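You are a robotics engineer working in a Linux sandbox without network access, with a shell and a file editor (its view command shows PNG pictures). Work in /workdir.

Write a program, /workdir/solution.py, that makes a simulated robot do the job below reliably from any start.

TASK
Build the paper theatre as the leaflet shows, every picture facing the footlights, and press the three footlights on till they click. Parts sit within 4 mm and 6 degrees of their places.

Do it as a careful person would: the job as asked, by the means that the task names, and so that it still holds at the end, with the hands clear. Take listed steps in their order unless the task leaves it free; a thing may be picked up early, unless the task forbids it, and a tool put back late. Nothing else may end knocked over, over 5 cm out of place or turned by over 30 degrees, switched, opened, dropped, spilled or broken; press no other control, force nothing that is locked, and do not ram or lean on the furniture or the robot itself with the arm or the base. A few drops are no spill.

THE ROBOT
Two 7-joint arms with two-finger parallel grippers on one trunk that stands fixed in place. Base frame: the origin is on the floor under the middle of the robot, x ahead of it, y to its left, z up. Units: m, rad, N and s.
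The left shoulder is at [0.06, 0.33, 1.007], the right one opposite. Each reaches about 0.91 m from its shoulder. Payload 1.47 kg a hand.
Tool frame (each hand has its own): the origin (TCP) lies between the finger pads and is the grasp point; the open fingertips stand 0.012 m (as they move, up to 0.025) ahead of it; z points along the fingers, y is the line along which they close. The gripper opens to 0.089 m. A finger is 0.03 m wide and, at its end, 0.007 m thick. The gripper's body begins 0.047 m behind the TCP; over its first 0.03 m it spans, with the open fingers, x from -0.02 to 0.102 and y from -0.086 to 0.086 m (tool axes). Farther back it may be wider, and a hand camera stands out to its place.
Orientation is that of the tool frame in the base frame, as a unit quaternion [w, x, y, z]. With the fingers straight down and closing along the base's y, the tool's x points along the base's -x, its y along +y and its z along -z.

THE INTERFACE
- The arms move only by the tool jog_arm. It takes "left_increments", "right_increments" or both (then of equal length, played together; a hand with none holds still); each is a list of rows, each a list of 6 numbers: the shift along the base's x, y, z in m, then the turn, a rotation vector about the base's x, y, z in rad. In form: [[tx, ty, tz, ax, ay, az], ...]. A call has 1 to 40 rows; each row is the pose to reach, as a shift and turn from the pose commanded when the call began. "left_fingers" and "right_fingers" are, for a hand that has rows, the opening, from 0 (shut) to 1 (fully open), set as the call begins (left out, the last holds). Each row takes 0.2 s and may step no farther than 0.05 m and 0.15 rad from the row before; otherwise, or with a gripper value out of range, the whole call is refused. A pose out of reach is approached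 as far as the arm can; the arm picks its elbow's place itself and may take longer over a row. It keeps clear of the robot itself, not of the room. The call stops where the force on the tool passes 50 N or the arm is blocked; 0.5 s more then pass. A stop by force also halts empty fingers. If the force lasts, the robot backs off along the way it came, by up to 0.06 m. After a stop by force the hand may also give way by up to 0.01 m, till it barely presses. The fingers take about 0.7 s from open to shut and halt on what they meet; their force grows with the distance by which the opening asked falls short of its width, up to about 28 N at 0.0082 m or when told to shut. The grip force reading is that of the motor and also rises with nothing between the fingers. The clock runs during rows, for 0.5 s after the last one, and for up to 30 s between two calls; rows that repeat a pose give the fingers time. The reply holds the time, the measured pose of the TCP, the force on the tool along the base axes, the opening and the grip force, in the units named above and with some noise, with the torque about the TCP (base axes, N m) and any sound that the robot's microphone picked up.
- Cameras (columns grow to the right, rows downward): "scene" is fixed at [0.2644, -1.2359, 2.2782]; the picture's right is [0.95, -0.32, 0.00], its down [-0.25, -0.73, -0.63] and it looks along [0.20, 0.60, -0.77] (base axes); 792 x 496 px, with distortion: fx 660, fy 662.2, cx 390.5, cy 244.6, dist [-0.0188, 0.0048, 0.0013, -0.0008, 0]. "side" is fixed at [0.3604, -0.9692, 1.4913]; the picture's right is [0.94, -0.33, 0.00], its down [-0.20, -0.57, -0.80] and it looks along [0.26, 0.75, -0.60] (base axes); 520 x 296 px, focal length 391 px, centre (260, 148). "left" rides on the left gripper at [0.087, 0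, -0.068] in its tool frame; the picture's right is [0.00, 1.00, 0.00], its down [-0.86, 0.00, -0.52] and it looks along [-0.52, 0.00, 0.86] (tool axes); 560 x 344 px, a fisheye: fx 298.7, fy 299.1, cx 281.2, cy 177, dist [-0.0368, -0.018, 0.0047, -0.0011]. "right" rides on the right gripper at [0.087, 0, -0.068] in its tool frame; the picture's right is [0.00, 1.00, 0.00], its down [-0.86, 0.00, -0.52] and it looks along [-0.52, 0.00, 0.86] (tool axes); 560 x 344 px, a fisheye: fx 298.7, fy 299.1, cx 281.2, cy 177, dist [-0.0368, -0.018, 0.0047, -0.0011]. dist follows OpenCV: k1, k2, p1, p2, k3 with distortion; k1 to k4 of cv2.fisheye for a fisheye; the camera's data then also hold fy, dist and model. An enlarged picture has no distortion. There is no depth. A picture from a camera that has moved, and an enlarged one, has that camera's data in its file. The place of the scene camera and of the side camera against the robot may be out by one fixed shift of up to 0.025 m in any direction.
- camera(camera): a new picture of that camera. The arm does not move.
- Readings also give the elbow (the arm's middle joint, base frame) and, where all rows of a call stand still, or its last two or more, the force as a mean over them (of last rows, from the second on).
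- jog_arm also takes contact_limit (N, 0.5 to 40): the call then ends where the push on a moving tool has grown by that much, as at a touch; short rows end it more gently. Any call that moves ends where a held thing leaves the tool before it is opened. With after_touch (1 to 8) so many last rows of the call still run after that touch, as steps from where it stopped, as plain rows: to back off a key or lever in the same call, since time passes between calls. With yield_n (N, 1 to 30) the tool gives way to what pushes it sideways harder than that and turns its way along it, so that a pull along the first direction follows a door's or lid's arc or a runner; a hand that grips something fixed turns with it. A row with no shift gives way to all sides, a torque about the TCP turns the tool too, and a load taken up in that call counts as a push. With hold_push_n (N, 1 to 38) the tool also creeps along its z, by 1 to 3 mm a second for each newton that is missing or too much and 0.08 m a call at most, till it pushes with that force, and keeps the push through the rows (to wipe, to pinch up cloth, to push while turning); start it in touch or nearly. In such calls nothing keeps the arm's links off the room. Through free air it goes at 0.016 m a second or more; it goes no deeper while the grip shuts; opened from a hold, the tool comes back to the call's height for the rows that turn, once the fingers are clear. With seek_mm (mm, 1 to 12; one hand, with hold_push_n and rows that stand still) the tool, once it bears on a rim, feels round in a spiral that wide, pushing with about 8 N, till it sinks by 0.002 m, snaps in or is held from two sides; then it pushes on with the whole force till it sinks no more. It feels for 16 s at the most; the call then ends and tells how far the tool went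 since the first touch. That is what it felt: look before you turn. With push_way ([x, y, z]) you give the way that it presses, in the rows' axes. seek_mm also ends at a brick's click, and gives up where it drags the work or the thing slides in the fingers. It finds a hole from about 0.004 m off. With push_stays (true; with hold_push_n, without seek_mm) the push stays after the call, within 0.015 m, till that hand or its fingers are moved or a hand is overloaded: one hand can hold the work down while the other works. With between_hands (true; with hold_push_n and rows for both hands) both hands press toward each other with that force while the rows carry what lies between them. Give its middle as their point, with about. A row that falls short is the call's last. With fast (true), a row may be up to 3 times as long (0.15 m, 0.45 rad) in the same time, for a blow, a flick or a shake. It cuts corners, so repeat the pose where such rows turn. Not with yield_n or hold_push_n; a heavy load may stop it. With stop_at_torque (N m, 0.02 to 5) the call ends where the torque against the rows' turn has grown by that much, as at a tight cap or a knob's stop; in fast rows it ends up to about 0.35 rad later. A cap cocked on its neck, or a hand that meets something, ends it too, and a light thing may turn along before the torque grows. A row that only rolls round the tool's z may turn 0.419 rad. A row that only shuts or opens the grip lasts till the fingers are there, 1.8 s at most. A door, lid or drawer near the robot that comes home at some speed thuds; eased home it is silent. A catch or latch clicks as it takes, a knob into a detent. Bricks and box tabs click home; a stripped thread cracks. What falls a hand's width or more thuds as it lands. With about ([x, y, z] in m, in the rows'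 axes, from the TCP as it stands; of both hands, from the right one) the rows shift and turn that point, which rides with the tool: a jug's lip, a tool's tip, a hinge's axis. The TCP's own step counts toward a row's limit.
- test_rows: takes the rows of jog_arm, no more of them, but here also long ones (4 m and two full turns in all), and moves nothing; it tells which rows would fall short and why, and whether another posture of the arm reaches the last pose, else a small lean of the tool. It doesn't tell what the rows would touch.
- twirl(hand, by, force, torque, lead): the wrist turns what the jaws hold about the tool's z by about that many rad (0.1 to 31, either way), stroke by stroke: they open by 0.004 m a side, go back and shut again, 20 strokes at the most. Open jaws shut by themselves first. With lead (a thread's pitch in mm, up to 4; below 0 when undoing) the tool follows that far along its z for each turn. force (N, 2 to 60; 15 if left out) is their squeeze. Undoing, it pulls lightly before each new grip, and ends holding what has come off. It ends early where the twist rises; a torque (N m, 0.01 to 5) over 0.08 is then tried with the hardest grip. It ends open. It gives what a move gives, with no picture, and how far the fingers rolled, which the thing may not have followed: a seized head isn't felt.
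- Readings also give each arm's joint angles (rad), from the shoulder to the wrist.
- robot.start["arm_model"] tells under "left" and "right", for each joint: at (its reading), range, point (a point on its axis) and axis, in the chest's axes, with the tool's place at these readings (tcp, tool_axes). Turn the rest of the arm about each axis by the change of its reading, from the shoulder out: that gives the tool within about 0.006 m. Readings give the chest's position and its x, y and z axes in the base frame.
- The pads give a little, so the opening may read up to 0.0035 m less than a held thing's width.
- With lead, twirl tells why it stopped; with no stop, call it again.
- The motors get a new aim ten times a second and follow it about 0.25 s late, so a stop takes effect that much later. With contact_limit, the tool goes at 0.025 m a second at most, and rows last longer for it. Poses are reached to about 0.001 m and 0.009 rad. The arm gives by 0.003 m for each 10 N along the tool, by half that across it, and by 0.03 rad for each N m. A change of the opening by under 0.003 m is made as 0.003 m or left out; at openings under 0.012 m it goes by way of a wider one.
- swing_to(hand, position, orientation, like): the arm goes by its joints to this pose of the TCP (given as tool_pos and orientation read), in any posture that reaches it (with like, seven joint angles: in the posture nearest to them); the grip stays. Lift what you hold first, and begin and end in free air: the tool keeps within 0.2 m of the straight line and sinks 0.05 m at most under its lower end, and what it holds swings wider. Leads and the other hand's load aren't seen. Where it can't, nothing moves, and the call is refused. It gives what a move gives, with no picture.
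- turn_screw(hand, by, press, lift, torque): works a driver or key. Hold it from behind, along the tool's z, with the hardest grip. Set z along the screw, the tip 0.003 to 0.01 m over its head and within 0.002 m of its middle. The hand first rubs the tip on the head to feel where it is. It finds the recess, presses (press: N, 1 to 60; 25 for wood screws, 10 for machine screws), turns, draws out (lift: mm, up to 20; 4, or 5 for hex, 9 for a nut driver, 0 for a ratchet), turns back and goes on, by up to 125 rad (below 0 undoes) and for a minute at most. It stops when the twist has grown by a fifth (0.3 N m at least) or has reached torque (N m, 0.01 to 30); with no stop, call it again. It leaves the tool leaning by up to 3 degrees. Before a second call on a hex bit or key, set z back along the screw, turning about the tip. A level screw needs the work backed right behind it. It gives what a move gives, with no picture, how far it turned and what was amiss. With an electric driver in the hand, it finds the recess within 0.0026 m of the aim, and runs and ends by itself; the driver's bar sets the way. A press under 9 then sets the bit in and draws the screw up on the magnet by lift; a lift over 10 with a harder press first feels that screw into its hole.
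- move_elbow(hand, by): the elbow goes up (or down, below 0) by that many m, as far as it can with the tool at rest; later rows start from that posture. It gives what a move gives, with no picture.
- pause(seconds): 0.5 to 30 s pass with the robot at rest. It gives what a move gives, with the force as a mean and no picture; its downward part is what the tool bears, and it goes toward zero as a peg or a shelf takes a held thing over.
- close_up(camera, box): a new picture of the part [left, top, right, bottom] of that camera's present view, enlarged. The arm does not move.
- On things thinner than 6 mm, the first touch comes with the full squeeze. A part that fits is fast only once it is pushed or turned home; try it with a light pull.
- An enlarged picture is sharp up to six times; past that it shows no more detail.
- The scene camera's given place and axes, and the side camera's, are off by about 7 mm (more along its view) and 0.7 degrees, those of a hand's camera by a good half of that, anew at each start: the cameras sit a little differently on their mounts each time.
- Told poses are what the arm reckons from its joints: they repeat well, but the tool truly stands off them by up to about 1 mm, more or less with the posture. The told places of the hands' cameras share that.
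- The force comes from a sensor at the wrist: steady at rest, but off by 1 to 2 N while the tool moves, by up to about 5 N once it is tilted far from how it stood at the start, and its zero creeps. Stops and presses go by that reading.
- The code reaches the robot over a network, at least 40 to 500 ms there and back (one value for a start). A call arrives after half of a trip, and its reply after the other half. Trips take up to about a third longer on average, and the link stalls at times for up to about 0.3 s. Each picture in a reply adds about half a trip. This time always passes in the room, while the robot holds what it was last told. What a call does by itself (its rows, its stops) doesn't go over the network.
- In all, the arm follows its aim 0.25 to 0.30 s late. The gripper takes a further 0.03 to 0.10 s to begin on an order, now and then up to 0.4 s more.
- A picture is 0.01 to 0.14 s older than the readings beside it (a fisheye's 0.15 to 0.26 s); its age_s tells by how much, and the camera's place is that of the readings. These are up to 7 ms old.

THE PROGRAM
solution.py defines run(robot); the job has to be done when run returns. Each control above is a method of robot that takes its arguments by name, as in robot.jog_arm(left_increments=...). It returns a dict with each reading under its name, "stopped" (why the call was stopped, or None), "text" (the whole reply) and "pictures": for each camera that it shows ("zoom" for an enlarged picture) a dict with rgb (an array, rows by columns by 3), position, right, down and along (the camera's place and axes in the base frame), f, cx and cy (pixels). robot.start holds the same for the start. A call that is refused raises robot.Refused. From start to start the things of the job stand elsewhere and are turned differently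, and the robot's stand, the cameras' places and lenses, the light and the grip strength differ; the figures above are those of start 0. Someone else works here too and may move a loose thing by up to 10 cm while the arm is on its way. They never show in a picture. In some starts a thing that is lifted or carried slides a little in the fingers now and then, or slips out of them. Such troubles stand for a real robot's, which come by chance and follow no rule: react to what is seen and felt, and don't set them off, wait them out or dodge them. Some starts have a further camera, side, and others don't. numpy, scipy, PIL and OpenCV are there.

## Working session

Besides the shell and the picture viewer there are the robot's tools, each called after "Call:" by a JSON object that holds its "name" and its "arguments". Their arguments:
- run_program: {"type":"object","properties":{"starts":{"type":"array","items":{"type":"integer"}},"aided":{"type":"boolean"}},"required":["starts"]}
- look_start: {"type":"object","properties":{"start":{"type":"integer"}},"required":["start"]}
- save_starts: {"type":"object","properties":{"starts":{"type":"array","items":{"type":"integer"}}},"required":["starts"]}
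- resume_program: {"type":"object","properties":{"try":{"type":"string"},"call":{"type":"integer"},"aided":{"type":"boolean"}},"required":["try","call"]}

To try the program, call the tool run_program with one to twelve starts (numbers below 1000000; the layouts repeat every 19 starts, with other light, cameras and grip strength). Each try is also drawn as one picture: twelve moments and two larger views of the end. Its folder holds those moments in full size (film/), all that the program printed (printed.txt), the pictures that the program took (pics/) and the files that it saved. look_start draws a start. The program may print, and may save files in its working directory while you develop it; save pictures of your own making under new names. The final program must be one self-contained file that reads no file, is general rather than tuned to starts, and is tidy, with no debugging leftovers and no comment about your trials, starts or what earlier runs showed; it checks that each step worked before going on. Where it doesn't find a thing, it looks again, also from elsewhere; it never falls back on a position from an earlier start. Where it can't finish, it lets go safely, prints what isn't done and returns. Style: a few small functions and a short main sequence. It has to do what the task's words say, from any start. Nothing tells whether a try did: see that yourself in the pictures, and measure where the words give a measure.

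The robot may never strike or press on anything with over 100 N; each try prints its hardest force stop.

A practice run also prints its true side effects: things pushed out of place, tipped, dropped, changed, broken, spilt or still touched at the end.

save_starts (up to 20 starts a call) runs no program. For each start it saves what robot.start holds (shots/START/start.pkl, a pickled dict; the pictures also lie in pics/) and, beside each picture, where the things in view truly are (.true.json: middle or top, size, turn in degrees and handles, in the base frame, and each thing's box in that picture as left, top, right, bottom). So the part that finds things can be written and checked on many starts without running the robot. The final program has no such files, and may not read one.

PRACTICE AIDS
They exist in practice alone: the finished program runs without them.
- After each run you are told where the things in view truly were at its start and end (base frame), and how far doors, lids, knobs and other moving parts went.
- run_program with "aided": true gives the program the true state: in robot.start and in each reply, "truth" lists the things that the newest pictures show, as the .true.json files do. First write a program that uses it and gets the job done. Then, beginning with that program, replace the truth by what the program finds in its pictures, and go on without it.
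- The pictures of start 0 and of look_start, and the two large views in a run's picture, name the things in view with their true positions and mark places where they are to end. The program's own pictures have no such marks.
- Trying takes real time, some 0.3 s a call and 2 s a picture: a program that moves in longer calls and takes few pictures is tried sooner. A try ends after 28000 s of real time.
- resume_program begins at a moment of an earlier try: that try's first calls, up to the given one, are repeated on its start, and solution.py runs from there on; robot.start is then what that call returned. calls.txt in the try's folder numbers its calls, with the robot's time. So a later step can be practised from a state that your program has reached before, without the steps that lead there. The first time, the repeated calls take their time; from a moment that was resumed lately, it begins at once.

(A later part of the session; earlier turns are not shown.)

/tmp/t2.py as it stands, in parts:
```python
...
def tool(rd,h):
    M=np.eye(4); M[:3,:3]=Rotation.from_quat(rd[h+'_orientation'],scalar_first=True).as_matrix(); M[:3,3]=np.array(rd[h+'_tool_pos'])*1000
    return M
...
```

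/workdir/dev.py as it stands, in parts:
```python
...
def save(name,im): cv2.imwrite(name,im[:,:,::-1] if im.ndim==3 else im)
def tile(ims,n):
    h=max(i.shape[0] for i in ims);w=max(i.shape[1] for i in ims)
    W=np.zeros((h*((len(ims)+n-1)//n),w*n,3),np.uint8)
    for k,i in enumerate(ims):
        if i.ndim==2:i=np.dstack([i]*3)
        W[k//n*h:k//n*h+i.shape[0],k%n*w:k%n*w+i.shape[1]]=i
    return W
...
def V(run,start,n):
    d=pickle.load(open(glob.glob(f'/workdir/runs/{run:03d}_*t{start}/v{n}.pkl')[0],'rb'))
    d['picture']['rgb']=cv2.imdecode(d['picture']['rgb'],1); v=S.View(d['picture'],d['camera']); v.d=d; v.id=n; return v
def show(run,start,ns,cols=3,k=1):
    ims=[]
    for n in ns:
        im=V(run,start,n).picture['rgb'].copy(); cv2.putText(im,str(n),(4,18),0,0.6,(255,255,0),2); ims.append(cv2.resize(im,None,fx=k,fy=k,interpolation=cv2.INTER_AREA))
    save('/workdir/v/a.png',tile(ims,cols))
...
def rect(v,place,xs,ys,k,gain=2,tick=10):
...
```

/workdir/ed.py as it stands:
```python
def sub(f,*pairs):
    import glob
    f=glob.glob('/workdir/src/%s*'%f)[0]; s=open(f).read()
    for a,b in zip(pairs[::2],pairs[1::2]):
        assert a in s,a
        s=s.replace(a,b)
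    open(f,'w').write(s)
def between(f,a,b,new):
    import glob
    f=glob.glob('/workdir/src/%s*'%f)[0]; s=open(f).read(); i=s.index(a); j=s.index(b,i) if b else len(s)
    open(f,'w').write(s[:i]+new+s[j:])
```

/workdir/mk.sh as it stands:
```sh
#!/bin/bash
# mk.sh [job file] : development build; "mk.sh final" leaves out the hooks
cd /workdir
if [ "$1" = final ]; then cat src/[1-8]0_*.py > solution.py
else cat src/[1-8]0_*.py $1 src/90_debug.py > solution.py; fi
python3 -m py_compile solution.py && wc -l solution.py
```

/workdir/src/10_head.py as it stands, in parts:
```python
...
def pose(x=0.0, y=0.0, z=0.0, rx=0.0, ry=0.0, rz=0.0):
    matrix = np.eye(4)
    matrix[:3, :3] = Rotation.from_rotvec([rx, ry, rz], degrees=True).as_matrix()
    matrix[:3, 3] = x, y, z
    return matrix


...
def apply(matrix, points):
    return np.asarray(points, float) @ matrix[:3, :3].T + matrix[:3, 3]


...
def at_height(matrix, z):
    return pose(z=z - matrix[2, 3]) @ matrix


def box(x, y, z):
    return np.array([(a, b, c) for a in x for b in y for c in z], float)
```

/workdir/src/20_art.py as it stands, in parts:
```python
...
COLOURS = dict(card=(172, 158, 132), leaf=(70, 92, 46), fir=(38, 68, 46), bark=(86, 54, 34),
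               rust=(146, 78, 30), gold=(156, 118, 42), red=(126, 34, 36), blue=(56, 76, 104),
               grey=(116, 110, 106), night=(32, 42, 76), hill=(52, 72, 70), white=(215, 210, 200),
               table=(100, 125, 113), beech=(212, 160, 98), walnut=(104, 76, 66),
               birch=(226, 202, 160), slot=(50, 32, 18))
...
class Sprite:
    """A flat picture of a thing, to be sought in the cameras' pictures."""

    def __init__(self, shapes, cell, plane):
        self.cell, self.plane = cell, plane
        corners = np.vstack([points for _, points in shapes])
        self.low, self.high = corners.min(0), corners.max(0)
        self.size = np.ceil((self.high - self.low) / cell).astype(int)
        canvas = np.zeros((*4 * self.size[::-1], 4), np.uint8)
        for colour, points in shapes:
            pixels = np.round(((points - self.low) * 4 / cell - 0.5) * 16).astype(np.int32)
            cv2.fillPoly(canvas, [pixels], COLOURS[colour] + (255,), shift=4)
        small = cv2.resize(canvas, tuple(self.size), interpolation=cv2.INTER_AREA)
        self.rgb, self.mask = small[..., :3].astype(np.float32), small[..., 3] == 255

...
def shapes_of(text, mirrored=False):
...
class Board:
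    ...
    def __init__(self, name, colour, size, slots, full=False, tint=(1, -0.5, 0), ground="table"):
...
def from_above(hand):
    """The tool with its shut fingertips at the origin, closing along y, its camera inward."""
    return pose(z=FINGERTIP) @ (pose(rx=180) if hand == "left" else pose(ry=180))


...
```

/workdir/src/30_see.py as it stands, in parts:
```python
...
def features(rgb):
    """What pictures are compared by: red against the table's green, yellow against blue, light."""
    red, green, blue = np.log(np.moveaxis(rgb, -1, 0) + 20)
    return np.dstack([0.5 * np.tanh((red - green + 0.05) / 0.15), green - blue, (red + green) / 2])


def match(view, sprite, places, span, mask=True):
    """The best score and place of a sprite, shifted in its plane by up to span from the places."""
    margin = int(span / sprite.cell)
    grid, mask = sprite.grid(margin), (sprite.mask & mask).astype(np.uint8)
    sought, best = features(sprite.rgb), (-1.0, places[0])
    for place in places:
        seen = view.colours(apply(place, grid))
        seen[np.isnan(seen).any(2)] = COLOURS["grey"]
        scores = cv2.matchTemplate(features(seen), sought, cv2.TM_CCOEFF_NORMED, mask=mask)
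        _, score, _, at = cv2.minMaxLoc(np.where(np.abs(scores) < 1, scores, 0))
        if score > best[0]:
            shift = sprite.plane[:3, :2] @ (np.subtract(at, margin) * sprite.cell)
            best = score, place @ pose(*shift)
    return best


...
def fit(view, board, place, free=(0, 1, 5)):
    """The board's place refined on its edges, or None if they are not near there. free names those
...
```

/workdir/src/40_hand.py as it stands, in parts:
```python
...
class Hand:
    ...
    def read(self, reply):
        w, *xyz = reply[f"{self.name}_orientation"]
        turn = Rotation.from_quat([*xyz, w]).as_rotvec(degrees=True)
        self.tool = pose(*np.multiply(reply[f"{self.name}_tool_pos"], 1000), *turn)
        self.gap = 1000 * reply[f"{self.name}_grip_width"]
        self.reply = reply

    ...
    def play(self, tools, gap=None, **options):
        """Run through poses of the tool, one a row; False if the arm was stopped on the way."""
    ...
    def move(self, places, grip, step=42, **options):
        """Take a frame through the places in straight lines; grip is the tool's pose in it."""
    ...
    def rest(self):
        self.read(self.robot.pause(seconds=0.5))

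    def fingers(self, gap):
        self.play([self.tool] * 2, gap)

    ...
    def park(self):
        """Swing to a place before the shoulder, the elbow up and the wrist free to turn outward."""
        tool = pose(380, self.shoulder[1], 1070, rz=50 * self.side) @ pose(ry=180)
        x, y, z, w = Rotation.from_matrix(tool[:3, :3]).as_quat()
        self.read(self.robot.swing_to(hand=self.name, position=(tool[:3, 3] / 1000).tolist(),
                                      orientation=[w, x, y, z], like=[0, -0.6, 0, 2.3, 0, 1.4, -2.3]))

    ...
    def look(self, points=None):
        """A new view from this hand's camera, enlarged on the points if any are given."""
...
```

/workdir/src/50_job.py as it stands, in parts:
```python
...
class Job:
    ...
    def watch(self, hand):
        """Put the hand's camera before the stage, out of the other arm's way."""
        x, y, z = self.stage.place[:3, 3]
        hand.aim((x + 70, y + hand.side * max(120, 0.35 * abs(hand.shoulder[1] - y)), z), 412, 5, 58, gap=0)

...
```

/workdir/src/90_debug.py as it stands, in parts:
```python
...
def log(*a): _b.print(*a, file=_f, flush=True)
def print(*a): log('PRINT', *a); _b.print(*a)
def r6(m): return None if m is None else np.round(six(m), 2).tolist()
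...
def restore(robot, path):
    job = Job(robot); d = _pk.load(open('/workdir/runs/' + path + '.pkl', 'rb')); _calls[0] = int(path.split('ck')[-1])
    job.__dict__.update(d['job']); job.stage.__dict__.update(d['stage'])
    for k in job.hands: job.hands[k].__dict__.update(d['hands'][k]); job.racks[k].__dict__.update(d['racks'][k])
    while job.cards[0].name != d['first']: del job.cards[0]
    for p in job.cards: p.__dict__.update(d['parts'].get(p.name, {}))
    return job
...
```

View /workdir/v/a.png

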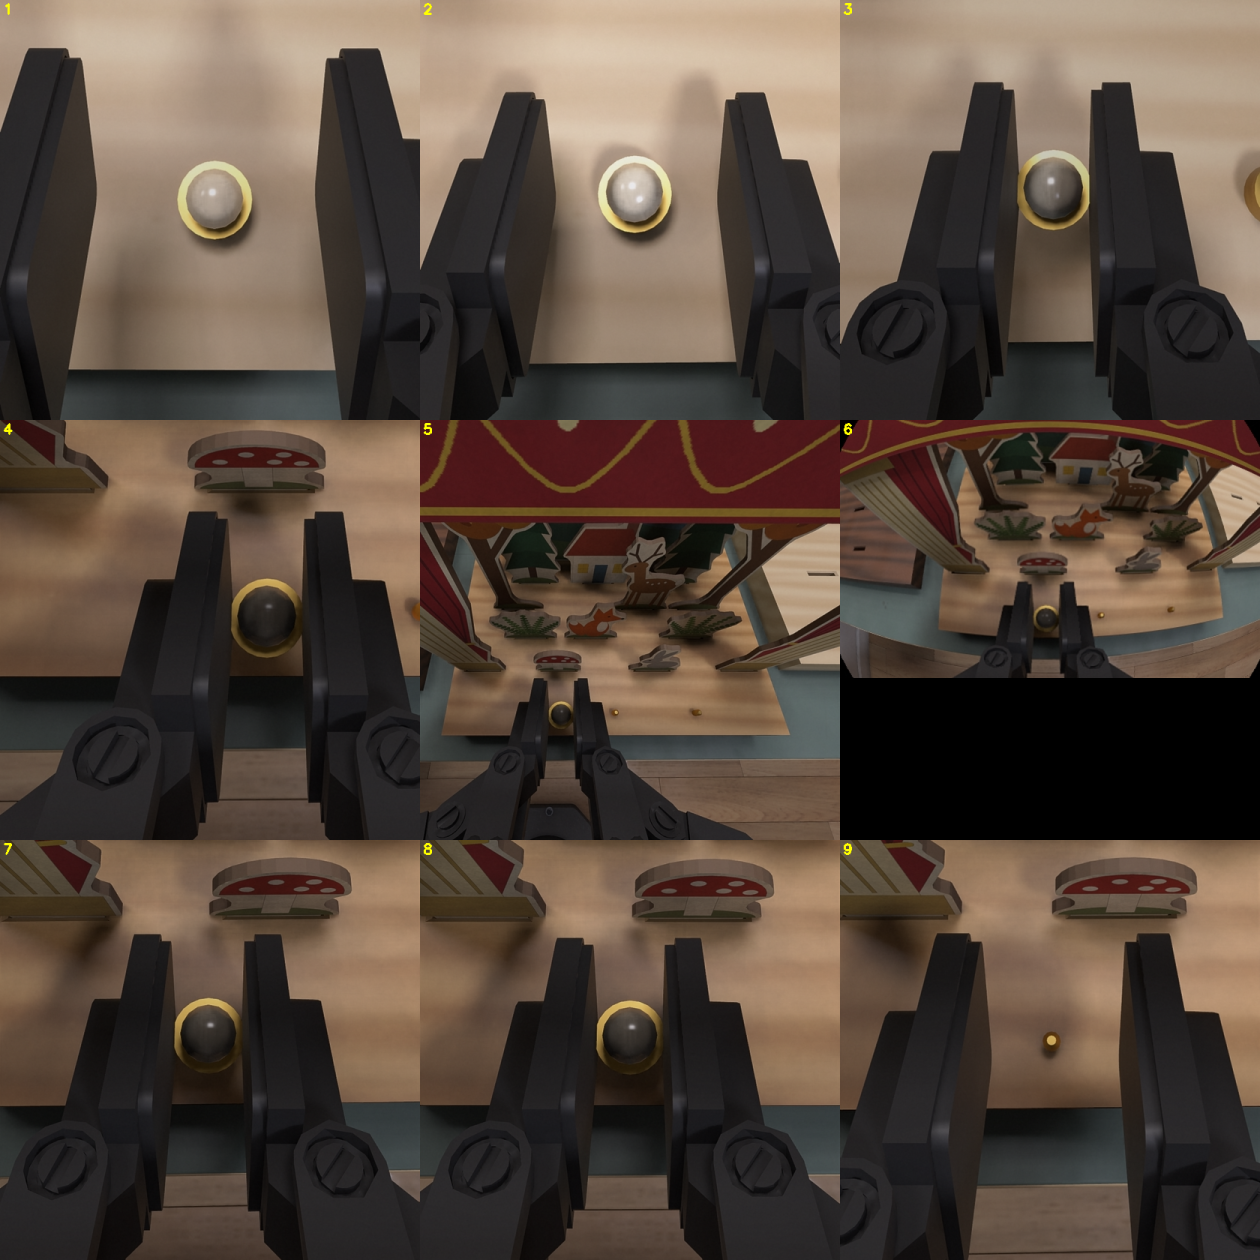

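```bash
cd /workdir && python3 - <<'E'
from dev import *
from sol import *
seat=pose(550.13,-94.66,770.51,rz=-90.26)@pose(-55,-68)
p=pose(550.76,-318.88,759.69,rz=-90.91)
ims=[]
for n,pl in ((1,p@pose(z=9)),(2,p@pose(z=9)),(3,p@pose(z=34.2)),(7,seat@pose(z=16.7)),(8,seat@pose(z=14.1)),(9,seat@pose(z=6))):
    v=V(21,14,n); print(n,np.round(apply(inv(pl),v.camera[:3,3]),1))
    im=rect(v,pl,(-10,10),(-10,10),20,1.3,2); cv2.circle(im,(200,200),150 if n<9 else 38,(0,255,0)); cv2.drawMarker(im,(200,200),(0,255,0)); ims.append(im)
save('v/a.png',tile(ims,3))
E
sed -n '424,429p' runs/021_start14/calls.txt | cut -c1-300; tail -12 runs/021_start14/calls.txt | cut -c1-250
```

```text
1 [  1.7  -6.8 170.6]
2 [  1.9  -7.5 126.6]
3 [  1.8  -7.9 126.6]
7 [  0.8  -7.2 126.6]
8 [  1.5  -8.  126.6]
9 [  1.  -12.3 159.8]
424 794.0 s jog_arm
425 794.3 s close_up
426 796.3 s jog_arm
427 798.0 s jog_arm
428 799.7 s jog_arm
429 801.9 s jog_arm
422 790.6 s camera
423 792.0 s jog_arm
424 794.0 s jog_arm
425 794.3 s close_up
426 796.3 s jog_arm
427 798.0 s jog_arm
428 799.7 s jog_arm
429 801.9 s jog_arm
430 802.1 s close_up
431 803.6 s jog_arm
432 804.8 s jog_arm
433 805.0 s close_up
```

View /workdir/v/a.png

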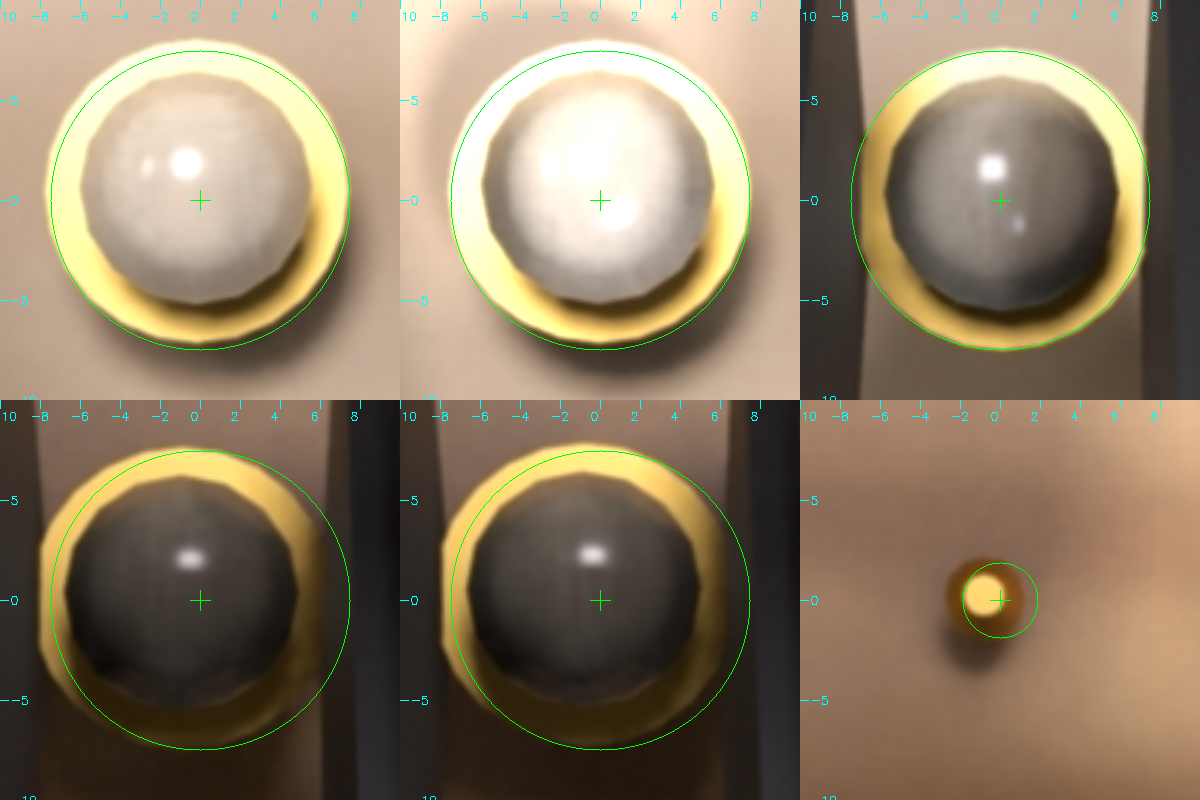

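```bash
cd /workdir && cat > e.py <<'E'
FROM=14
COLOURS['brass']=(225,200,120); COLOURS['bulb']=(140,130,120); COLOURS['shade']=(150,130,110)
def run(robot):
    job=restore(robot,'020_start14/ck377'); _calls[0]=407
    hand,left=job.hands['right'],job.hands['left']
    rack,stage=job.racks['right'],job.stage
    G=pose(z=7,rz=-90)@pose(ry=52)@pose(-10.5,0,-4)@from_above('right')
    spr=Sprite(shapes_of('shade 0,0 10,10; brass 0,0 7.5,7.5; bulb 0,0.4 5.8,5.8'),0.2,pose(z=10))
    for u in (-55,0,55):
        p=rack.place@pose(u,-87.5); g=G
        hand.move([at_height(hand.tool@inv(g),805),p@pose(z=45)],g,gap=34)
        s,p=match(hand.look(apply(p,box((-30,30),(-30,30),(0,20)))),spr,[p],15)
        hand.move([p@pose(z=22)],g)
        hand.move([p],g,contact_limit=5)
        hand.fingers(0)
        g=inv(p)@hand.tool
        seat=stage.place@pose(u,-68)
        hand.move([p@pose(z=25),at_height(stage.place@pose(160,-72),785),seat@pose(0,0,14)],g)
        hand.rest()
        stage.place=fit(hand.look(apply(stage.place,stage.corners)),stage,stage.place)
        seat=stage.place@pose(u,-68)
        p=hand.tool@inv(g)
        s,p=match(hand.look(apply(p,box((-20,20),(-20,20),(0,20)))),spr,[p],6)
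        g=inv(p)@hand.tool
        hand.move([seat@pose(z=11)],g)
        def st(k): log(k,r6(inv(seat)@hand.tool@inv(g)),hand.reply['right_torque'])
        st('AT')
        if u==-55:
            hand.move([seat@pose(z=-10)],g,step=1,contact_limit=30); st('IN')
        elif u==0:
            hand.move([seat],g,step=1,contact_limit=4); st('IN')
            for _ in range(3):
                hand.play([hand.tool]*5,hold_push_n=28,push_way=[0,0,-1]); st('IN')
                if 'click' in hand.reply['text']: break
        else:
            for z in range(8,-7,-1):
                hand.read(robot.jog_arm(right_increments=[[0,0,-0.001 if z<8 else -0.003,0,0,0]]*3)); st(str(z)+str(hand.reply['right_wrist_force'])+str('click' in hand.reply['text']))
        hand.fingers(23); st('OPEN')
        hand.move([seat@pose(0,-3,30)],g,step=10)
        match(hand.look(apply(seat,box((-30,30),(-30,30),(0,30)))),spr,[seat],8)
    fit(hand.look(apply(stage.place,stage.corners)),stage,stage.place)
    hand.move([seat@pose(0,-40,60)],g)
    hand.park()
    job.watch(left)
    left.look(apply(stage.place,box((-65,65),(-68,),(0,20))))
E
./mk.sh e.py
```

```text
896 solution.py
```

Call:
{"name": "resume_program", "arguments": {"try": "020_start14", "call": 407, "aided": true}}

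```text
start 14: the program ran to its end; ended at 810 s after 22 calls; force stops 0; side effects: theatre pillar l is still touched; picture: runs/022_start14/film.png
truly, at the start (base frame, m): theatre stage middle [0.619, -0.091, 0.758], turned -97.0 degrees; night sky backdrop middle [0.718, 0.185, 0.814], turned -90.0 degrees; pine cut-out middle [0.66, 0.26, 0.81], turned -90.0 degrees; pine cut-out middle [0.733, -0.457, 0.81], turned -91.0 degrees; cottage cut-out middle [0.61, -0.305, 0.782], turned -91.0 degrees; left oak cut-out middle [0.736, -0.389, 0.809], turned -91.0 degrees; right oak cut-out middle [0.658, 0.113, 0.809], turned -90.0 degrees; deer cut-out middle [0.595, 0.186, 0.785], turned -90.0 degrees; fern cut-out middle [0.595, 0.26, 0.77], turned -90.0 degrees; fern cut-out middle [0.608, -0.445, 0.77], turned -91.0 degrees; fox cut-out middle [0.595, 0.11, 0.774], turned -90.0 degrees; toadstool cut-out middle [0.609, -0.375, 0.769], turned -91.0 degrees; hare cut-out middle [0.54, 0.26, 0.773], turned -90.0 degrees; left curtain pillar middle [0.658, 0.183, 0.819], turned -90.0 degrees; right curtain pillar middle [0.738, -0.304, 0.819], turned -91.0 degrees; star crest middle [0.54, 0.155, 0.768], turned -90.0 degrees
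truly, at the end (base frame, m): theatre stage middle [0.538, -0.183, 0.758], turned -87.0 degrees; night sky backdrop middle [0.605, -0.179, 0.825], turned -87.0 degrees; pine cut-out middle [0.576, -0.121, 0.821], turned -87.0 degrees; pine cut-out middle [0.583, -0.241, 0.821], turned -87.0 degrees; cottage cut-out middle [0.579, -0.176, 0.793], turned -87.0 degrees; left oak cut-out middle [0.55, -0.113, 0.82], turned -87.0 degrees; right oak cut-out middle [0.555, -0.251, 0.82], turned -87.0 degrees; deer cut-out middle [0.555, -0.207, 0.796], turned -87.0 degrees; fern cut-out middle [0.524, -0.124, 0.781], turned -87.0 degrees; fern cut-out middle [0.531, -0.244, 0.781], turned -87.0 degrees; fox cut-out middle [0.527, -0.17, 0.785], turned -86.0 degrees; toadstool cut-out middle [0.499, -0.148, 0.78], turned -86.0 degrees; hare cut-out middle [0.504, -0.215, 0.784], turned -87.0 degrees; left curtain pillar middle [0.499, -0.081, 0.834], turned -86.0 degrees; right curtain pillar middle [0.512, -0.286, 0.835], turned -87.0 degrees; star crest middle [0.514, -0.168, 0.799], turned -86.0 degrees
ValueError: matmul: Input operand 0 does not have enough dimensions (has 0, gufunc core with signature (n?,k),(k,m?)->(n?,m?) requires 1)
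```

```bash
cd /workdir && cut -c1-300 runs/022_start14/log.txt | grep -v " view "; python3 -c "
from dev import *
show(22,14,[4,8,12,14],4,0.7)"
```

```text
  #408 t772.8 r  n19 at [541.8, -318.3, 832.5] e [-0.2, 0.0, -0.1, 0.1, 0.2, 0.2] F [0.9, 0.6, 0.2] gap 34.0 0.1 q7 -2.9 
   match v1  0.40 [550.96, -318.68, 759.69, -0.0, -0.0, -90.91] off [0.2, -0.8, 0.0, 0.0, 0.0, 0.0]
  #410 t774.4 r  n2 at [541.1, -318.4, 809.6] e [-0.1, 0.1, -0.0, 0.1, 0.0, -0.2] F [0.9, -0.1, 0.5] gap 34.0 0.0 q7 -2.7 
  #411 t776.2 r  n2 at [541.2, -318.6, 787.4] e [0.0, -0.1, -0.2, -0.4, 0.1, -0.2] F [0.6, 0.4, 0.1] gap 34.0 0.1 q7 -2.7 
  #412 t777.8 r fingers n2 at [541.2, -318.7, 787.4] e [0.0, -0.1, 0.0, -0.0, 0.0, -0.0] F [0.8, 0.5, -0.1] gap 14.9 28.4 q7 -2.7 
  #413 t781.8 r  n16 at [472.5, -39.1, 812.2] e [-0.1, 0.4, -0.0, 0.2, 0.0, 0.2] F [0.6, 0.3, 0.1] gap 14.9 27.7 q7 -1.3 
   fit v2 stage from [550.13, -94.66, 770.51, -0.0, -0.0, -90.26] moved [-0.93, 0.04, 0.0, 0.0, 0.0, 0.03]
   match v3  0.44 [482.46, -39.43, 784.59, 0.17, 0.17, -90.05] off [0.2, 0.2, 0.0, -0.0, 0.0, 0.0]
  #417 t785.0 r  n2 at [472.3, -38.4, 809.4] e [-0.1, -0.0, 0.2, 0.2, 0.0, 0.2] F [0.7, 0.5, 0.1] gap 14.9 28.2 q7 -1.3 
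AT [-0.12, -0.14, 11.18, -0.0, 0.21, 0.19] [-0.06, 0.03, -0.05]
  #418 t792.4 r  n33 at [472.7, -38.6, 796.8] e [0.3, -0.2, 8.6, 0.3, -0.7, -0.4] F [-2.5, 0.0, 19.2] gap 14.9 28.0 q7 -1.3 
     TEXT heard: snap
IN [0.17, 0.58, -1.3, 0.66, 0.26, -0.43] [-0.07, -0.05, -0.09]
  #419 t794.2 r fingers n2 at [472.7, -38.7, 796.9] e [0.0, -0.1, 0.1, 0.1, -0.0, 0.1] F [0.8, 0.5, 0.2] gap 22.8 0.0 q7 -1.3 
OPEN [0.21, 0.58, -1.2, 0.66, 0.36, -0.38] [-0.06, 0.05, -0.05]
  #420 t796.0 r  n5 at [469.2, -38.5, 819.6] e [-0.2, -0.1, -8.6, -0.2, 0.4, 0.1] F [0.7, 0.6, 0.0] gap 23.1 0.0 q7 -1.3 
   match v4  0.46 [482.4, -38.45, 770.51, -0.0, -0.0, -90.23] off [0.0, 0.0, 0.0, 0.0, 0.0, -0.0]
  #422 t801.0 r  n19 at [540.6, -371.1, 831.5] e [-0.5, 2.2, -1.1, -0.3, 0.4, 0.4] F [-0.9, 4.7, -1.1] gap 35.3 0.1 q7 -1.7 
   match v5  0.15 [559.12, -359.02, 759.69, -0.0, -0.0, -90.91] off [-14.6, 8.0, 0.0, 0.0, 0.0, 0.0]
  #424 t802.6 r  n2 at [548.7, -362.2, 813.6] e [-0.7, -3.3, 4.0, -0.0, -0.5, -0.4] F [-3.3, 1.4, 6.7] gap 36.0 0.0 q7 -1.7 
  #425 t803.8 r  n2 at [547.6, -361.7, 812.0] e [-1.8, -2.8, 24.4, -0.2, -0.6, -0.3] F [-3.2, 2.5, 0.2] gap 35.6 0.0 q7 -1.7 stopped in row 1 (
  #426 t805.4 r fingers n2 at [548.7, -360.2, 813.4] e [1.1, 1.5, 1.4, -0.1, 0.4, 0.1] F [-3.4, 3.5, 2.9] gap 0.0 20.8 q7 -1.7 
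  #427 t808.6 r  n12 at [473.3, -96.6, 838.3] e [1.5, -1.8, 0.1, 0.4, -0.0, -0.4] F [1.0, -2.1, 0.4] gap 0.0 21.6 q7 -1.3 
   fit v6 stage from [550.18, -93.72, 770.51, -0.0, -0.0, -90.23] moved None
Traceback (most recent call last):
  File "solution.py", line 894, in run
    try: _run(_Spy(robot))
         ~~~~^^^^^^^^^^^^^
  File "solution.py", line 806, in run
    seat=stage.place@pose(u,-68)
         ~~~~~~~~~~~^~~~~~~~~~~~
ValueError: matmul: Input operand 0 does not have enough dimensions (has 0, gufunc core with signature (n?,k),(k,m?)->(n?,m?) requires 1)

PRINT ValueError: matmul: Input operand 0 does not have enough dimensions (has 0, gufunc core with signature (n?,k),(k,m?)->(n?,m?) requires 1)
real 118 cpu 1Traceback (most recent call last):
  File "<string>", line 3, in <module>
    show(22,14,[4,8,12,14],4,0.7)
    ~~~~^^^^^^^^^^^^^^^^^^^^^^^^^
  File "/workdir/dev.py", line 45, in show
    im=V(run,start,n).picture['rgb'].copy(); cv2.putText(im,str(n),(4,18),0,0.6,(255,255,0),2); ims.append(cv2.resize(im,None,fx=k,fy=k,interpolation=cv2.INTER_AREA))
       ~^^^^^^^^^^^^^
  File "/workdir/dev.py", line 40, in V
    d=pickle.load(open(glob.glob(f'/workdir/runs/{run:03d}_*t{start}/v{n}.pkl')[0],'rb'))
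                       ~~~~~~~~~~~~~~~~~~~~~~~~~~~~~~~~~~~~~~~~~~~~~~~~~~~~~~~~^^^
IndexError: list index out of range
```

View /workdir/v/a.png

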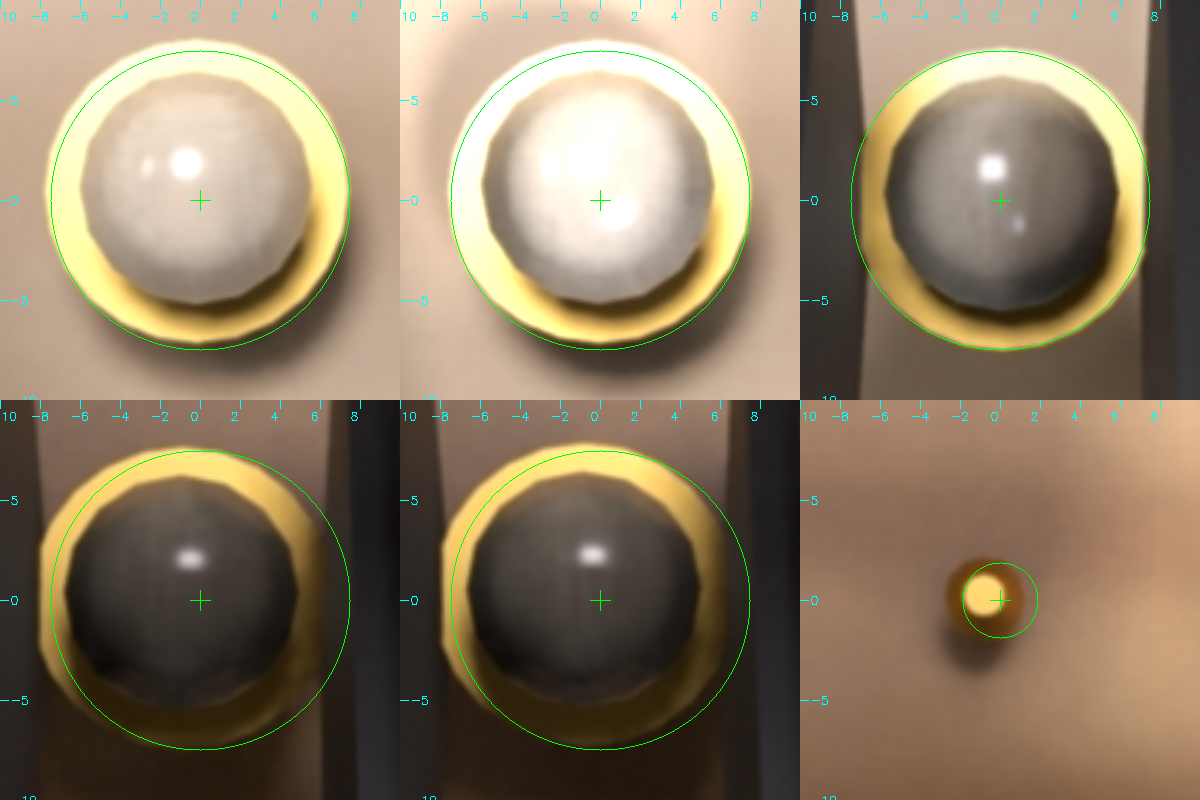

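```bash
cd /workdir && python3 - <<'E'
s=open('e.py').read()
s=s.replace("hand.move([at_height(hand.tool@inv(g),805),p@pose(z=45)],g,gap=34)","corner=stage.place@pose((inv(stage.place)@p)[0,3],-70,14)\n        hand.move(([] if u==-55 else [corner])+[p@pose(z=45)],g,gap=34)")
s=s.replace("at_height(stage.place@pose(160,-72),785)","corner")
i=s.index("        if u==-55:"); j=s.index("        hand.fingers(23)")
s=s[:i]+'''        for off in {-55:[(3,0),(2,0),(1.5,0),(1,0),(0,3),(0,2),(0,1.5),(0,1),(0,-3),(0,-2),(0,-1.5),(0,-1),(0,0)],0:[],55:[]}[u]:
            hand.move([seat@pose(*off,11)],g)
            hand.move([seat@pose(*off,0)],g,step=1.5,contact_limit=7); st('IN'+str(off))
            hand.move([hand.tool@inv(g)@pose(z=5)],g)
        for off in {-55:[(0,0)],0:[(3,0),(2,0),(1.5,0),(1,0),(0,0)],55:[(0,3),(0,2),(0,1.5),(0,1),(0,0)]}[u]:
            hand.move([seat@pose(*off,11)],g)
            hand.rest()
            p=hand.tool@inv(g)
            s,p=match(hand.look(apply(p,box((-20,20),(-20,20),(0,20)))),spr,[p],6)
            hand.move([seat@pose(*off,-8),seat@pose(*off)],g,step=1.5,contact_limit=20); st('PUSH'+str(off))
            if 'snap' in hand.reply['text']: break
            hand.move([hand.tool@inv(g)@pose(z=5)],g)
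        else: return
'''+s[j:]
open('e.py','w').write(s)
E
./mk.sh e.py
```

```text
900 solution.py
```

Call:
{"name": "resume_program", "arguments": {"try": "020_start14", "call": 407, "aided": true}}

```text
start 14: the program ran to its end; ended at 959 s after 113 calls; force stops 0; side effects: theatre light is still touched; picture: runs/023_start14/film.png
truly, at the start (base frame, m): theatre stage middle [0.619, -0.091, 0.758], turned -97.0 degrees; night sky backdrop middle [0.718, 0.185, 0.814], turned -90.0 degrees; pine cut-out middle [0.66, 0.26, 0.81], turned -90.0 degrees; pine cut-out middle [0.733, -0.457, 0.81], turned -91.0 degrees; cottage cut-out middle [0.61, -0.305, 0.782], turned -91.0 degrees; left oak cut-out middle [0.736, -0.389, 0.809], turned -91.0 degrees; right oak cut-out middle [0.658, 0.113, 0.809], turned -90.0 degrees; deer cut-out middle [0.595, 0.186, 0.785], turned -90.0 degrees; fern cut-out middle [0.595, 0.26, 0.77], turned -90.0 degrees; fern cut-out middle [0.608, -0.445, 0.77], turned -91.0 degrees; fox cut-out middle [0.595, 0.11, 0.774], turned -90.0 degrees; toadstool cut-out middle [0.609, -0.375, 0.769], turned -91.0 degrees; hare cut-out middle [0.54, 0.26, 0.773], turned -90.0 degrees; left curtain pillar middle [0.658, 0.183, 0.819], turned -90.0 degrees; right curtain pillar middle [0.738, -0.304, 0.819], turned -91.0 degrees; star crest middle [0.54, 0.155, 0.768], turned -90.0 degrees
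truly, at the end (base frame, m): theatre stage middle [0.55, -0.096, 0.758], turned -90.0 degrees; night sky backdrop middle [0.617, -0.096, 0.825], turned -90.0 degrees; pine cut-out middle [0.592, -0.037, 0.821], turned -90.0 degrees; pine cut-out middle [0.591, -0.156, 0.821], turned -90.0 degrees; cottage cut-out middle [0.591, -0.091, 0.793], turned -90.0 degrees; left oak cut-out middle [0.566, -0.027, 0.82], turned -90.0 degrees; right oak cut-out middle [0.565, -0.166, 0.82], turned -90.0 degrees; deer cut-out middle [0.565, -0.121, 0.796], turned -90.0 degrees; fern cut-out middle [0.54, -0.036, 0.781], turned -90.0 degrees; fern cut-out middle [0.539, -0.156, 0.781], turned -90.0 degrees; fox cut-out middle [0.539, -0.082, 0.785], turned -90.0 degrees; toadstool cut-out middle [0.514, -0.058, 0.78], turned -90.0 degrees; hare cut-out middle [0.513, -0.126, 0.784], turned -90.0 degrees; left curtain pillar middle [0.514, -0.01, 0.83], turned -90.0 degrees; right curtain pillar middle [0.513, -0.182, 0.83], turned -90.0 degrees; star crest middle [0.513, -0.096, 0.923], turned -90.0 degrees
```

```bash
cd /workdir && cut -c1-200 runs/023_start14/log.txt | grep -v "^  #"
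```

```text
   match v1  0.40 [550.96, -318.68, 759.69, -0.0, -0.0, -90.91] off [0.2, -0.8, 0.0, 0.0, 0.0, 0.0]
   fit v2 stage from [550.13, -94.66, 770.51, -0.0, -0.0, -90.26] moved [-1.2, 0.08, 0.0, 0.0, 0.0, 0.02]
   match v3  0.45 [482.22, -38.63, 784.41, 0.16, 0.0, -90.35] off [-0.6, -0.2, 0.0, 0.0, 0.0, -0.0]
AT [0.57, -0.13, 11.0, 0.1, 0.11, -0.1] [-0.06, 0.03, -0.06]
IN(3, 0) [3.13, -0.37, 5.98, -0.0, -0.4, 0.41] [-0.03, 0.04, -0.04]
IN(2, 0) [1.17, 0.55, 5.06, -0.15, 0.11, -0.1] [-0.03, 0.02, -0.04]
IN(1.5, 0) [0.99, 0.05, 4.43, 0.25, 0.42, 0.05] [-0.05, 0.01, -0.07]
IN(1, 0) [0.94, 0.02, 6.78, -0.0, -0.1, 0.05] [-0.07, 0.07, -0.09]
IN(0, 3) [0.34, 3.09, 5.64, -0.26, 0.31, -0.0] [-0.07, 0.04, -0.08]
IN(0, 2) [0.23, 2.32, 5.18, -0.0, -0.1, 0.05] [-0.07, 0.01, -0.07]
IN(0, 1.5) [0.89, 0.72, 6.68, -0.0, -0.15, -0.1] [-0.09, -0.02, -0.09]
IN(0, 1) [0.94, 0.9, 4.54, 0.36, -0.2, -0.25] [-0.07, 0.01, -0.07]
IN(0, -3) [-0.18, -3.09, 5.88, -0.0, 0.32, 0.25] [-0.07, -0.02, -0.08]
IN(0, -2) [-0.3, -1.14, 5.8, 0.1, -0.15, -0.1] [-0.06, 0.04, -0.05]
IN(0, -1.5) [0.85, -0.78, 4.68, 0.62, -0.2, -0.25] [-0.07, 0.05, -0.08]
IN(0, -1) [0.51, -0.68, 4.12, 0.2, 0.11, -0.36] [-0.08, -0.01, -0.1]
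IN(0, 0) [0.73, -0.33, 6.2, 0.1, 0.11, 0.15] [-0.08, 0.05, -0.08]
   match v4  0.30 [482.32, -38.44, 781.04, -0.28, 0.2, -90.55] off [0.2, -0.2, 0.0, 0.0, 0.0, -0.0]
     TEXT heard: snap
PUSH(0, 0) [0.61, -0.08, -1.22, 0.0, -0.35, -0.2] [-0.12, 0.04, -0.1]
OPEN [-0.28, -0.09, -0.02, -0.0, -0.35, 0.31] [-0.09, 0.03, -0.1]
   match v5  0.39 [482.85, -38.96, 770.51, -0.0, -0.0, -90.25] off [0.8, 0.4, 0.0, 0.0, 0.0, -0.0]
   match v6  0.32 [550.08, -373.87, 759.69, -0.0, -0.0, -90.91] off [0.4, -0.8, 0.0, 0.0, 0.0, 0.0]
   fit v7 stage from [550.21, -93.46, 770.51, -0.0, -0.0, -90.25] moved [1.08, 0.35, 0.0, 0.0, 0.0, 0.03]
   match v8  0.41 [481.7, -93.47, 784.57, 0.04, 0.29, -90.3] off [-0.0, 0.2, 0.0, 0.0, -0.0, -0.0]
AT [-0.36, 0.97, 10.6, 0.1, -0.3, -0.08] [-0.07, 0.04, -0.07]
   match v9  0.42 [482.3, -97.37, 782.27, 0.04, 0.29, -90.3] off [-0.2, 0.0, 0.0, -0.0, -0.0, 0.0]
PUSH(3, 0) [3.58, 0.01, 4.74, 0.36, 0.26, -0.19] [-0.08, 0.02, -0.11]
   match v10  0.39 [482.78, -96.49, 781.59, -0.31, -0.31, -89.83] off [-0.0, -0.2, 0.0, 0.0, 0.0, 0.0]
     TEXT heard: snap
PUSH(2, 0) [1.59, -0.33, -1.97, -0.31, 0.21, -0.09] [-0.05, 0.11, -0.09]
OPEN [2.04, -0.23, -1.97, -0.31, 0.16, -0.24] [-0.1, 0.06, -0.13]
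   match v11  0.41 [482.56, -96.08, 770.51, -0.0, -0.0, -90.22] off [1.8, 0.0, 0.0, 0.0, 0.0, 0.0]
   match v12  0.31 [549.2, -428.87, 759.69, -0.0, -0.0, -90.91] off [0.4, -0.8, 0.0, 0.0, 0.0, 0.0]
   fit v13 stage from [550.56, -94.53, 770.51, -0.0, -0.0, -90.22] moved [1.62, -0.59, 0.0, 0.0, 0.0, 0.43]
   match v14  0.54 [481.7, -149.26, 785.09, -0.19, -0.2, -90.14] off [-0.2, 0.2, 0.0, 0.0, -0.0, -0.0]
AT [-0.68, 0.37, 11.07, -0.1, 0.27, 0.14] [-0.1, 0.08, -0.11]
   match v15  0.48 [485.3, -151.86, 780.39, -0.16, -0.16, -90.25] off [0.2, 0.0, 0.0, 0.0, 0.0, 0.0]
PUSH(0, 3) [-0.58, 3.95, 1.22, 0.26, -0.14, 0.2] [-0.08, -0.02, -0.11]
   match v16  0.22 [489.23, -151.6, 781.36, 0.09, 0.33, -89.64] off [0.2, 5.0, -0.0, 0.0, -0.0, -0.0]
PUSH(0, 2) [-0.55, 3.82, 0.95, 0.41, 0.01, 0.15] [-0.1, -0.11, -0.14]
   match v17  0.22 [488.98, -150.85, 781.63, -0.03, -0.27, -89.73] off [0.0, 5.0, 0.0, 0.0, -0.0, 0.0]
PUSH(0, 1.5) [-0.44, 3.05, 1.03, 0.26, 0.42, 0.09] [-0.09, -0.04, -0.13]
   match v18  0.21 [488.3, -151.19, 781.29, 0.21, 0.21, -89.64] off [-0.0, 5.0, -0.0, -0.0, 0.0, 0.0]
PUSH(0, 1) [-0.56, 2.9, 0.74, 0.36, 0.01, -0.37] [-0.09, -0.06, -0.13]
   match v19  0.21 [487.8, -151.58, 781.59, -0.07, -0.07, -89.68] off [0.0, 5.2, -0.0, -0.0, 0.0, 0.0]
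PUSH(0, 0) [-0.71, 1.4, 0.64, 0.36, 0.12, 0.2] [-0.07, -0.05, -0.11]
real 510 cpu 3
```

```bash
cd /workdir && python3 - <<'E'
from dev import *
from sol import *
import re
L=open('runs/023_start14/log.txt').read()
ims=[]
for m in re.finditer(r'match v(\d+)\s+([\d.]+) (\[.*?\]) off (\[.*?\])',L):
    n=int(m[1])
    if n not in (1,3,4,5,6,8,11,12,14,16): continue
    p=pose(*eval(m[3]))@inv(pose(*eval(m[4])))
    im=rect(V(23,14,n),p@pose(z=10),(-14,14),(-14,14),10,1.2,5); cv2.putText(im,str(n),(240,270),0,0.6,(0,255,0),2); ims.append(im)
save('v/a.png',tile(ims,5))
E
```

```text
(no output)
```

View /workdir/v/a.png

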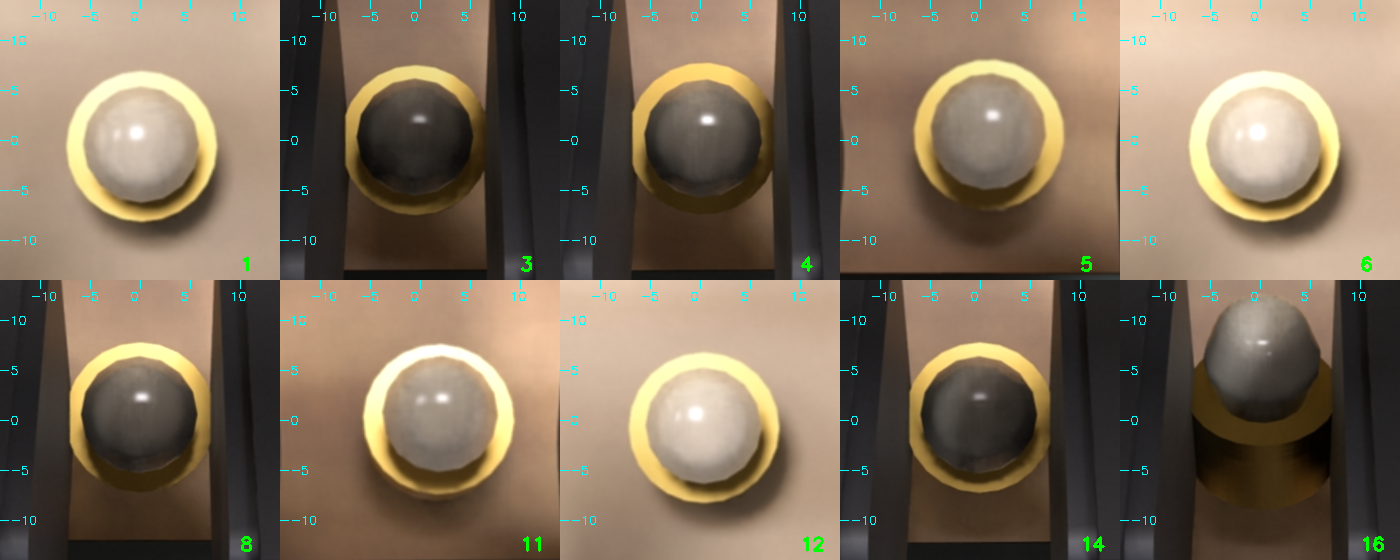

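```bash
cd /workdir && python3 - <<'E'
from ed import *
sub('20','''    def __init__(self, shapes, cell, plane):
        self.cell, self.plane = cell, plane''','''    def __init__(self, shapes, cell, plane, weights=(1, 1, 1)):
        self.cell, self.plane, self.weights = cell, plane, np.float32(weights)''')
sub('30','sought, best = features(sprite.rgb), (-1.0, places[0])','sought, best = features(sprite.rgb) * sprite.weights, (-1.0, places[0])',
'cv2.matchTemplate(features(seen), sought,','cv2.matchTemplate(features(seen) * sprite.weights, sought,')
from dev import *
from sol import *
import re
L=open('runs/023_start14/log.txt').read()
for txt,w in (('birch 0,0 10,10; gold 0,0 7.5,7.5; white 0,0.3 5.7,5.7',(0,1,0)),('birch 0,0 9,9; gold 0,0 7.5,7.5; white 0,0.3 5.7,5.7',(0,1,0))):
  spr=Sprite(shapes_of(txt),0.3,pose(z=10),w); out=[]
  for m in re.finditer(r'match v(\d+)\s+([\d.]+) (\[.*?\]) off (\[.*?\])',L):
    n=int(m[1]); p=pose(*eval(m[3]))@inv(pose(*eval(m[4])))
    s,q=match(V(23,14,n),spr,[p],15); out.append(f'{n}:{s:.2f}{r6(inv(p)@q)[:2]}')
  print(*out)
seat=pose(550.13,-94.66,770.51,rz=-90.26)@pose(-55,-68)
print('bare pin',match(V(21,14,9),spr,[seat],15)[0])
rack=pose(638.38,-374.88,759.69,rz=-90.91)
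import time
for v in (V(20,14,13),V(19,14,1)):
  t=time.time(); s,q=match(v,spr,[rack@pose(0,-88)],160); print(s,r6(inv(rack)@q),time.time()-t)
  s,q=match(v,spr,[rack@pose(0,60)],120); print(s,r6(inv(rack)@q))
E
```

```text
1:0.81[-0.0, -0.9] 3:0.89[-0.6, 0.0] 4:0.89[0.3, -0.0] 5:0.91[0.9, 0.6] 6:0.76[0.3, -0.9] 8:0.89[0.0, 0.3] 9:0.88[0.0, -0.0] 10:0.80[0.0, 0.0] 11:0.67[1.8, 0.0] 12:0.89[0.3, -0.9] 14:0.88[-0.0, 0.3] 15:0.88[0.3, 0.0] 16:0.54[0.3, 5.1] 17:0.53[0.0, 5.1] 18:0.54[0.0, 5.1] 19:0.54[0.0, 5.4]
1:0.81[-0.0, -0.9] 3:0.93[-0.6, 0.0] 4:0.92[0.3, -0.0] 5:0.91[0.9, 0.6] 6:0.76[0.3, -0.9] 8:0.91[0.0, 0.3] 9:0.91[0.0, -0.0] 10:0.82[0.0, -0.3] 11:0.67[1.8, 0.0] 12:0.90[0.3, -0.9] 14:0.90[-0.0, 0.3] 15:0.91[0.3, 0.0] 16:0.56[0.3, 5.1] 17:0.55[0.0, 5.1] 18:0.56[0.0, 5.1] 19:0.56[0.0, 5.4]
bare pin 0.31271684169769287
0.8215366005897522 [-54.3, -88.3, 0.0, 0.0, 0.0, 0.0] 1.07914137840271
0.46794793009757996 [24.6, 123.6, 0.0, 0.0, 0.0, 0.0]
0.43431544303894043 [97.2, -178.0, 0.0, 0.0, 0.0, 0.0] 0.7339699268341064
0.3736829161643982 [22.8, -3.9, 0.0, 0.0, 0.0, 0.0]
```

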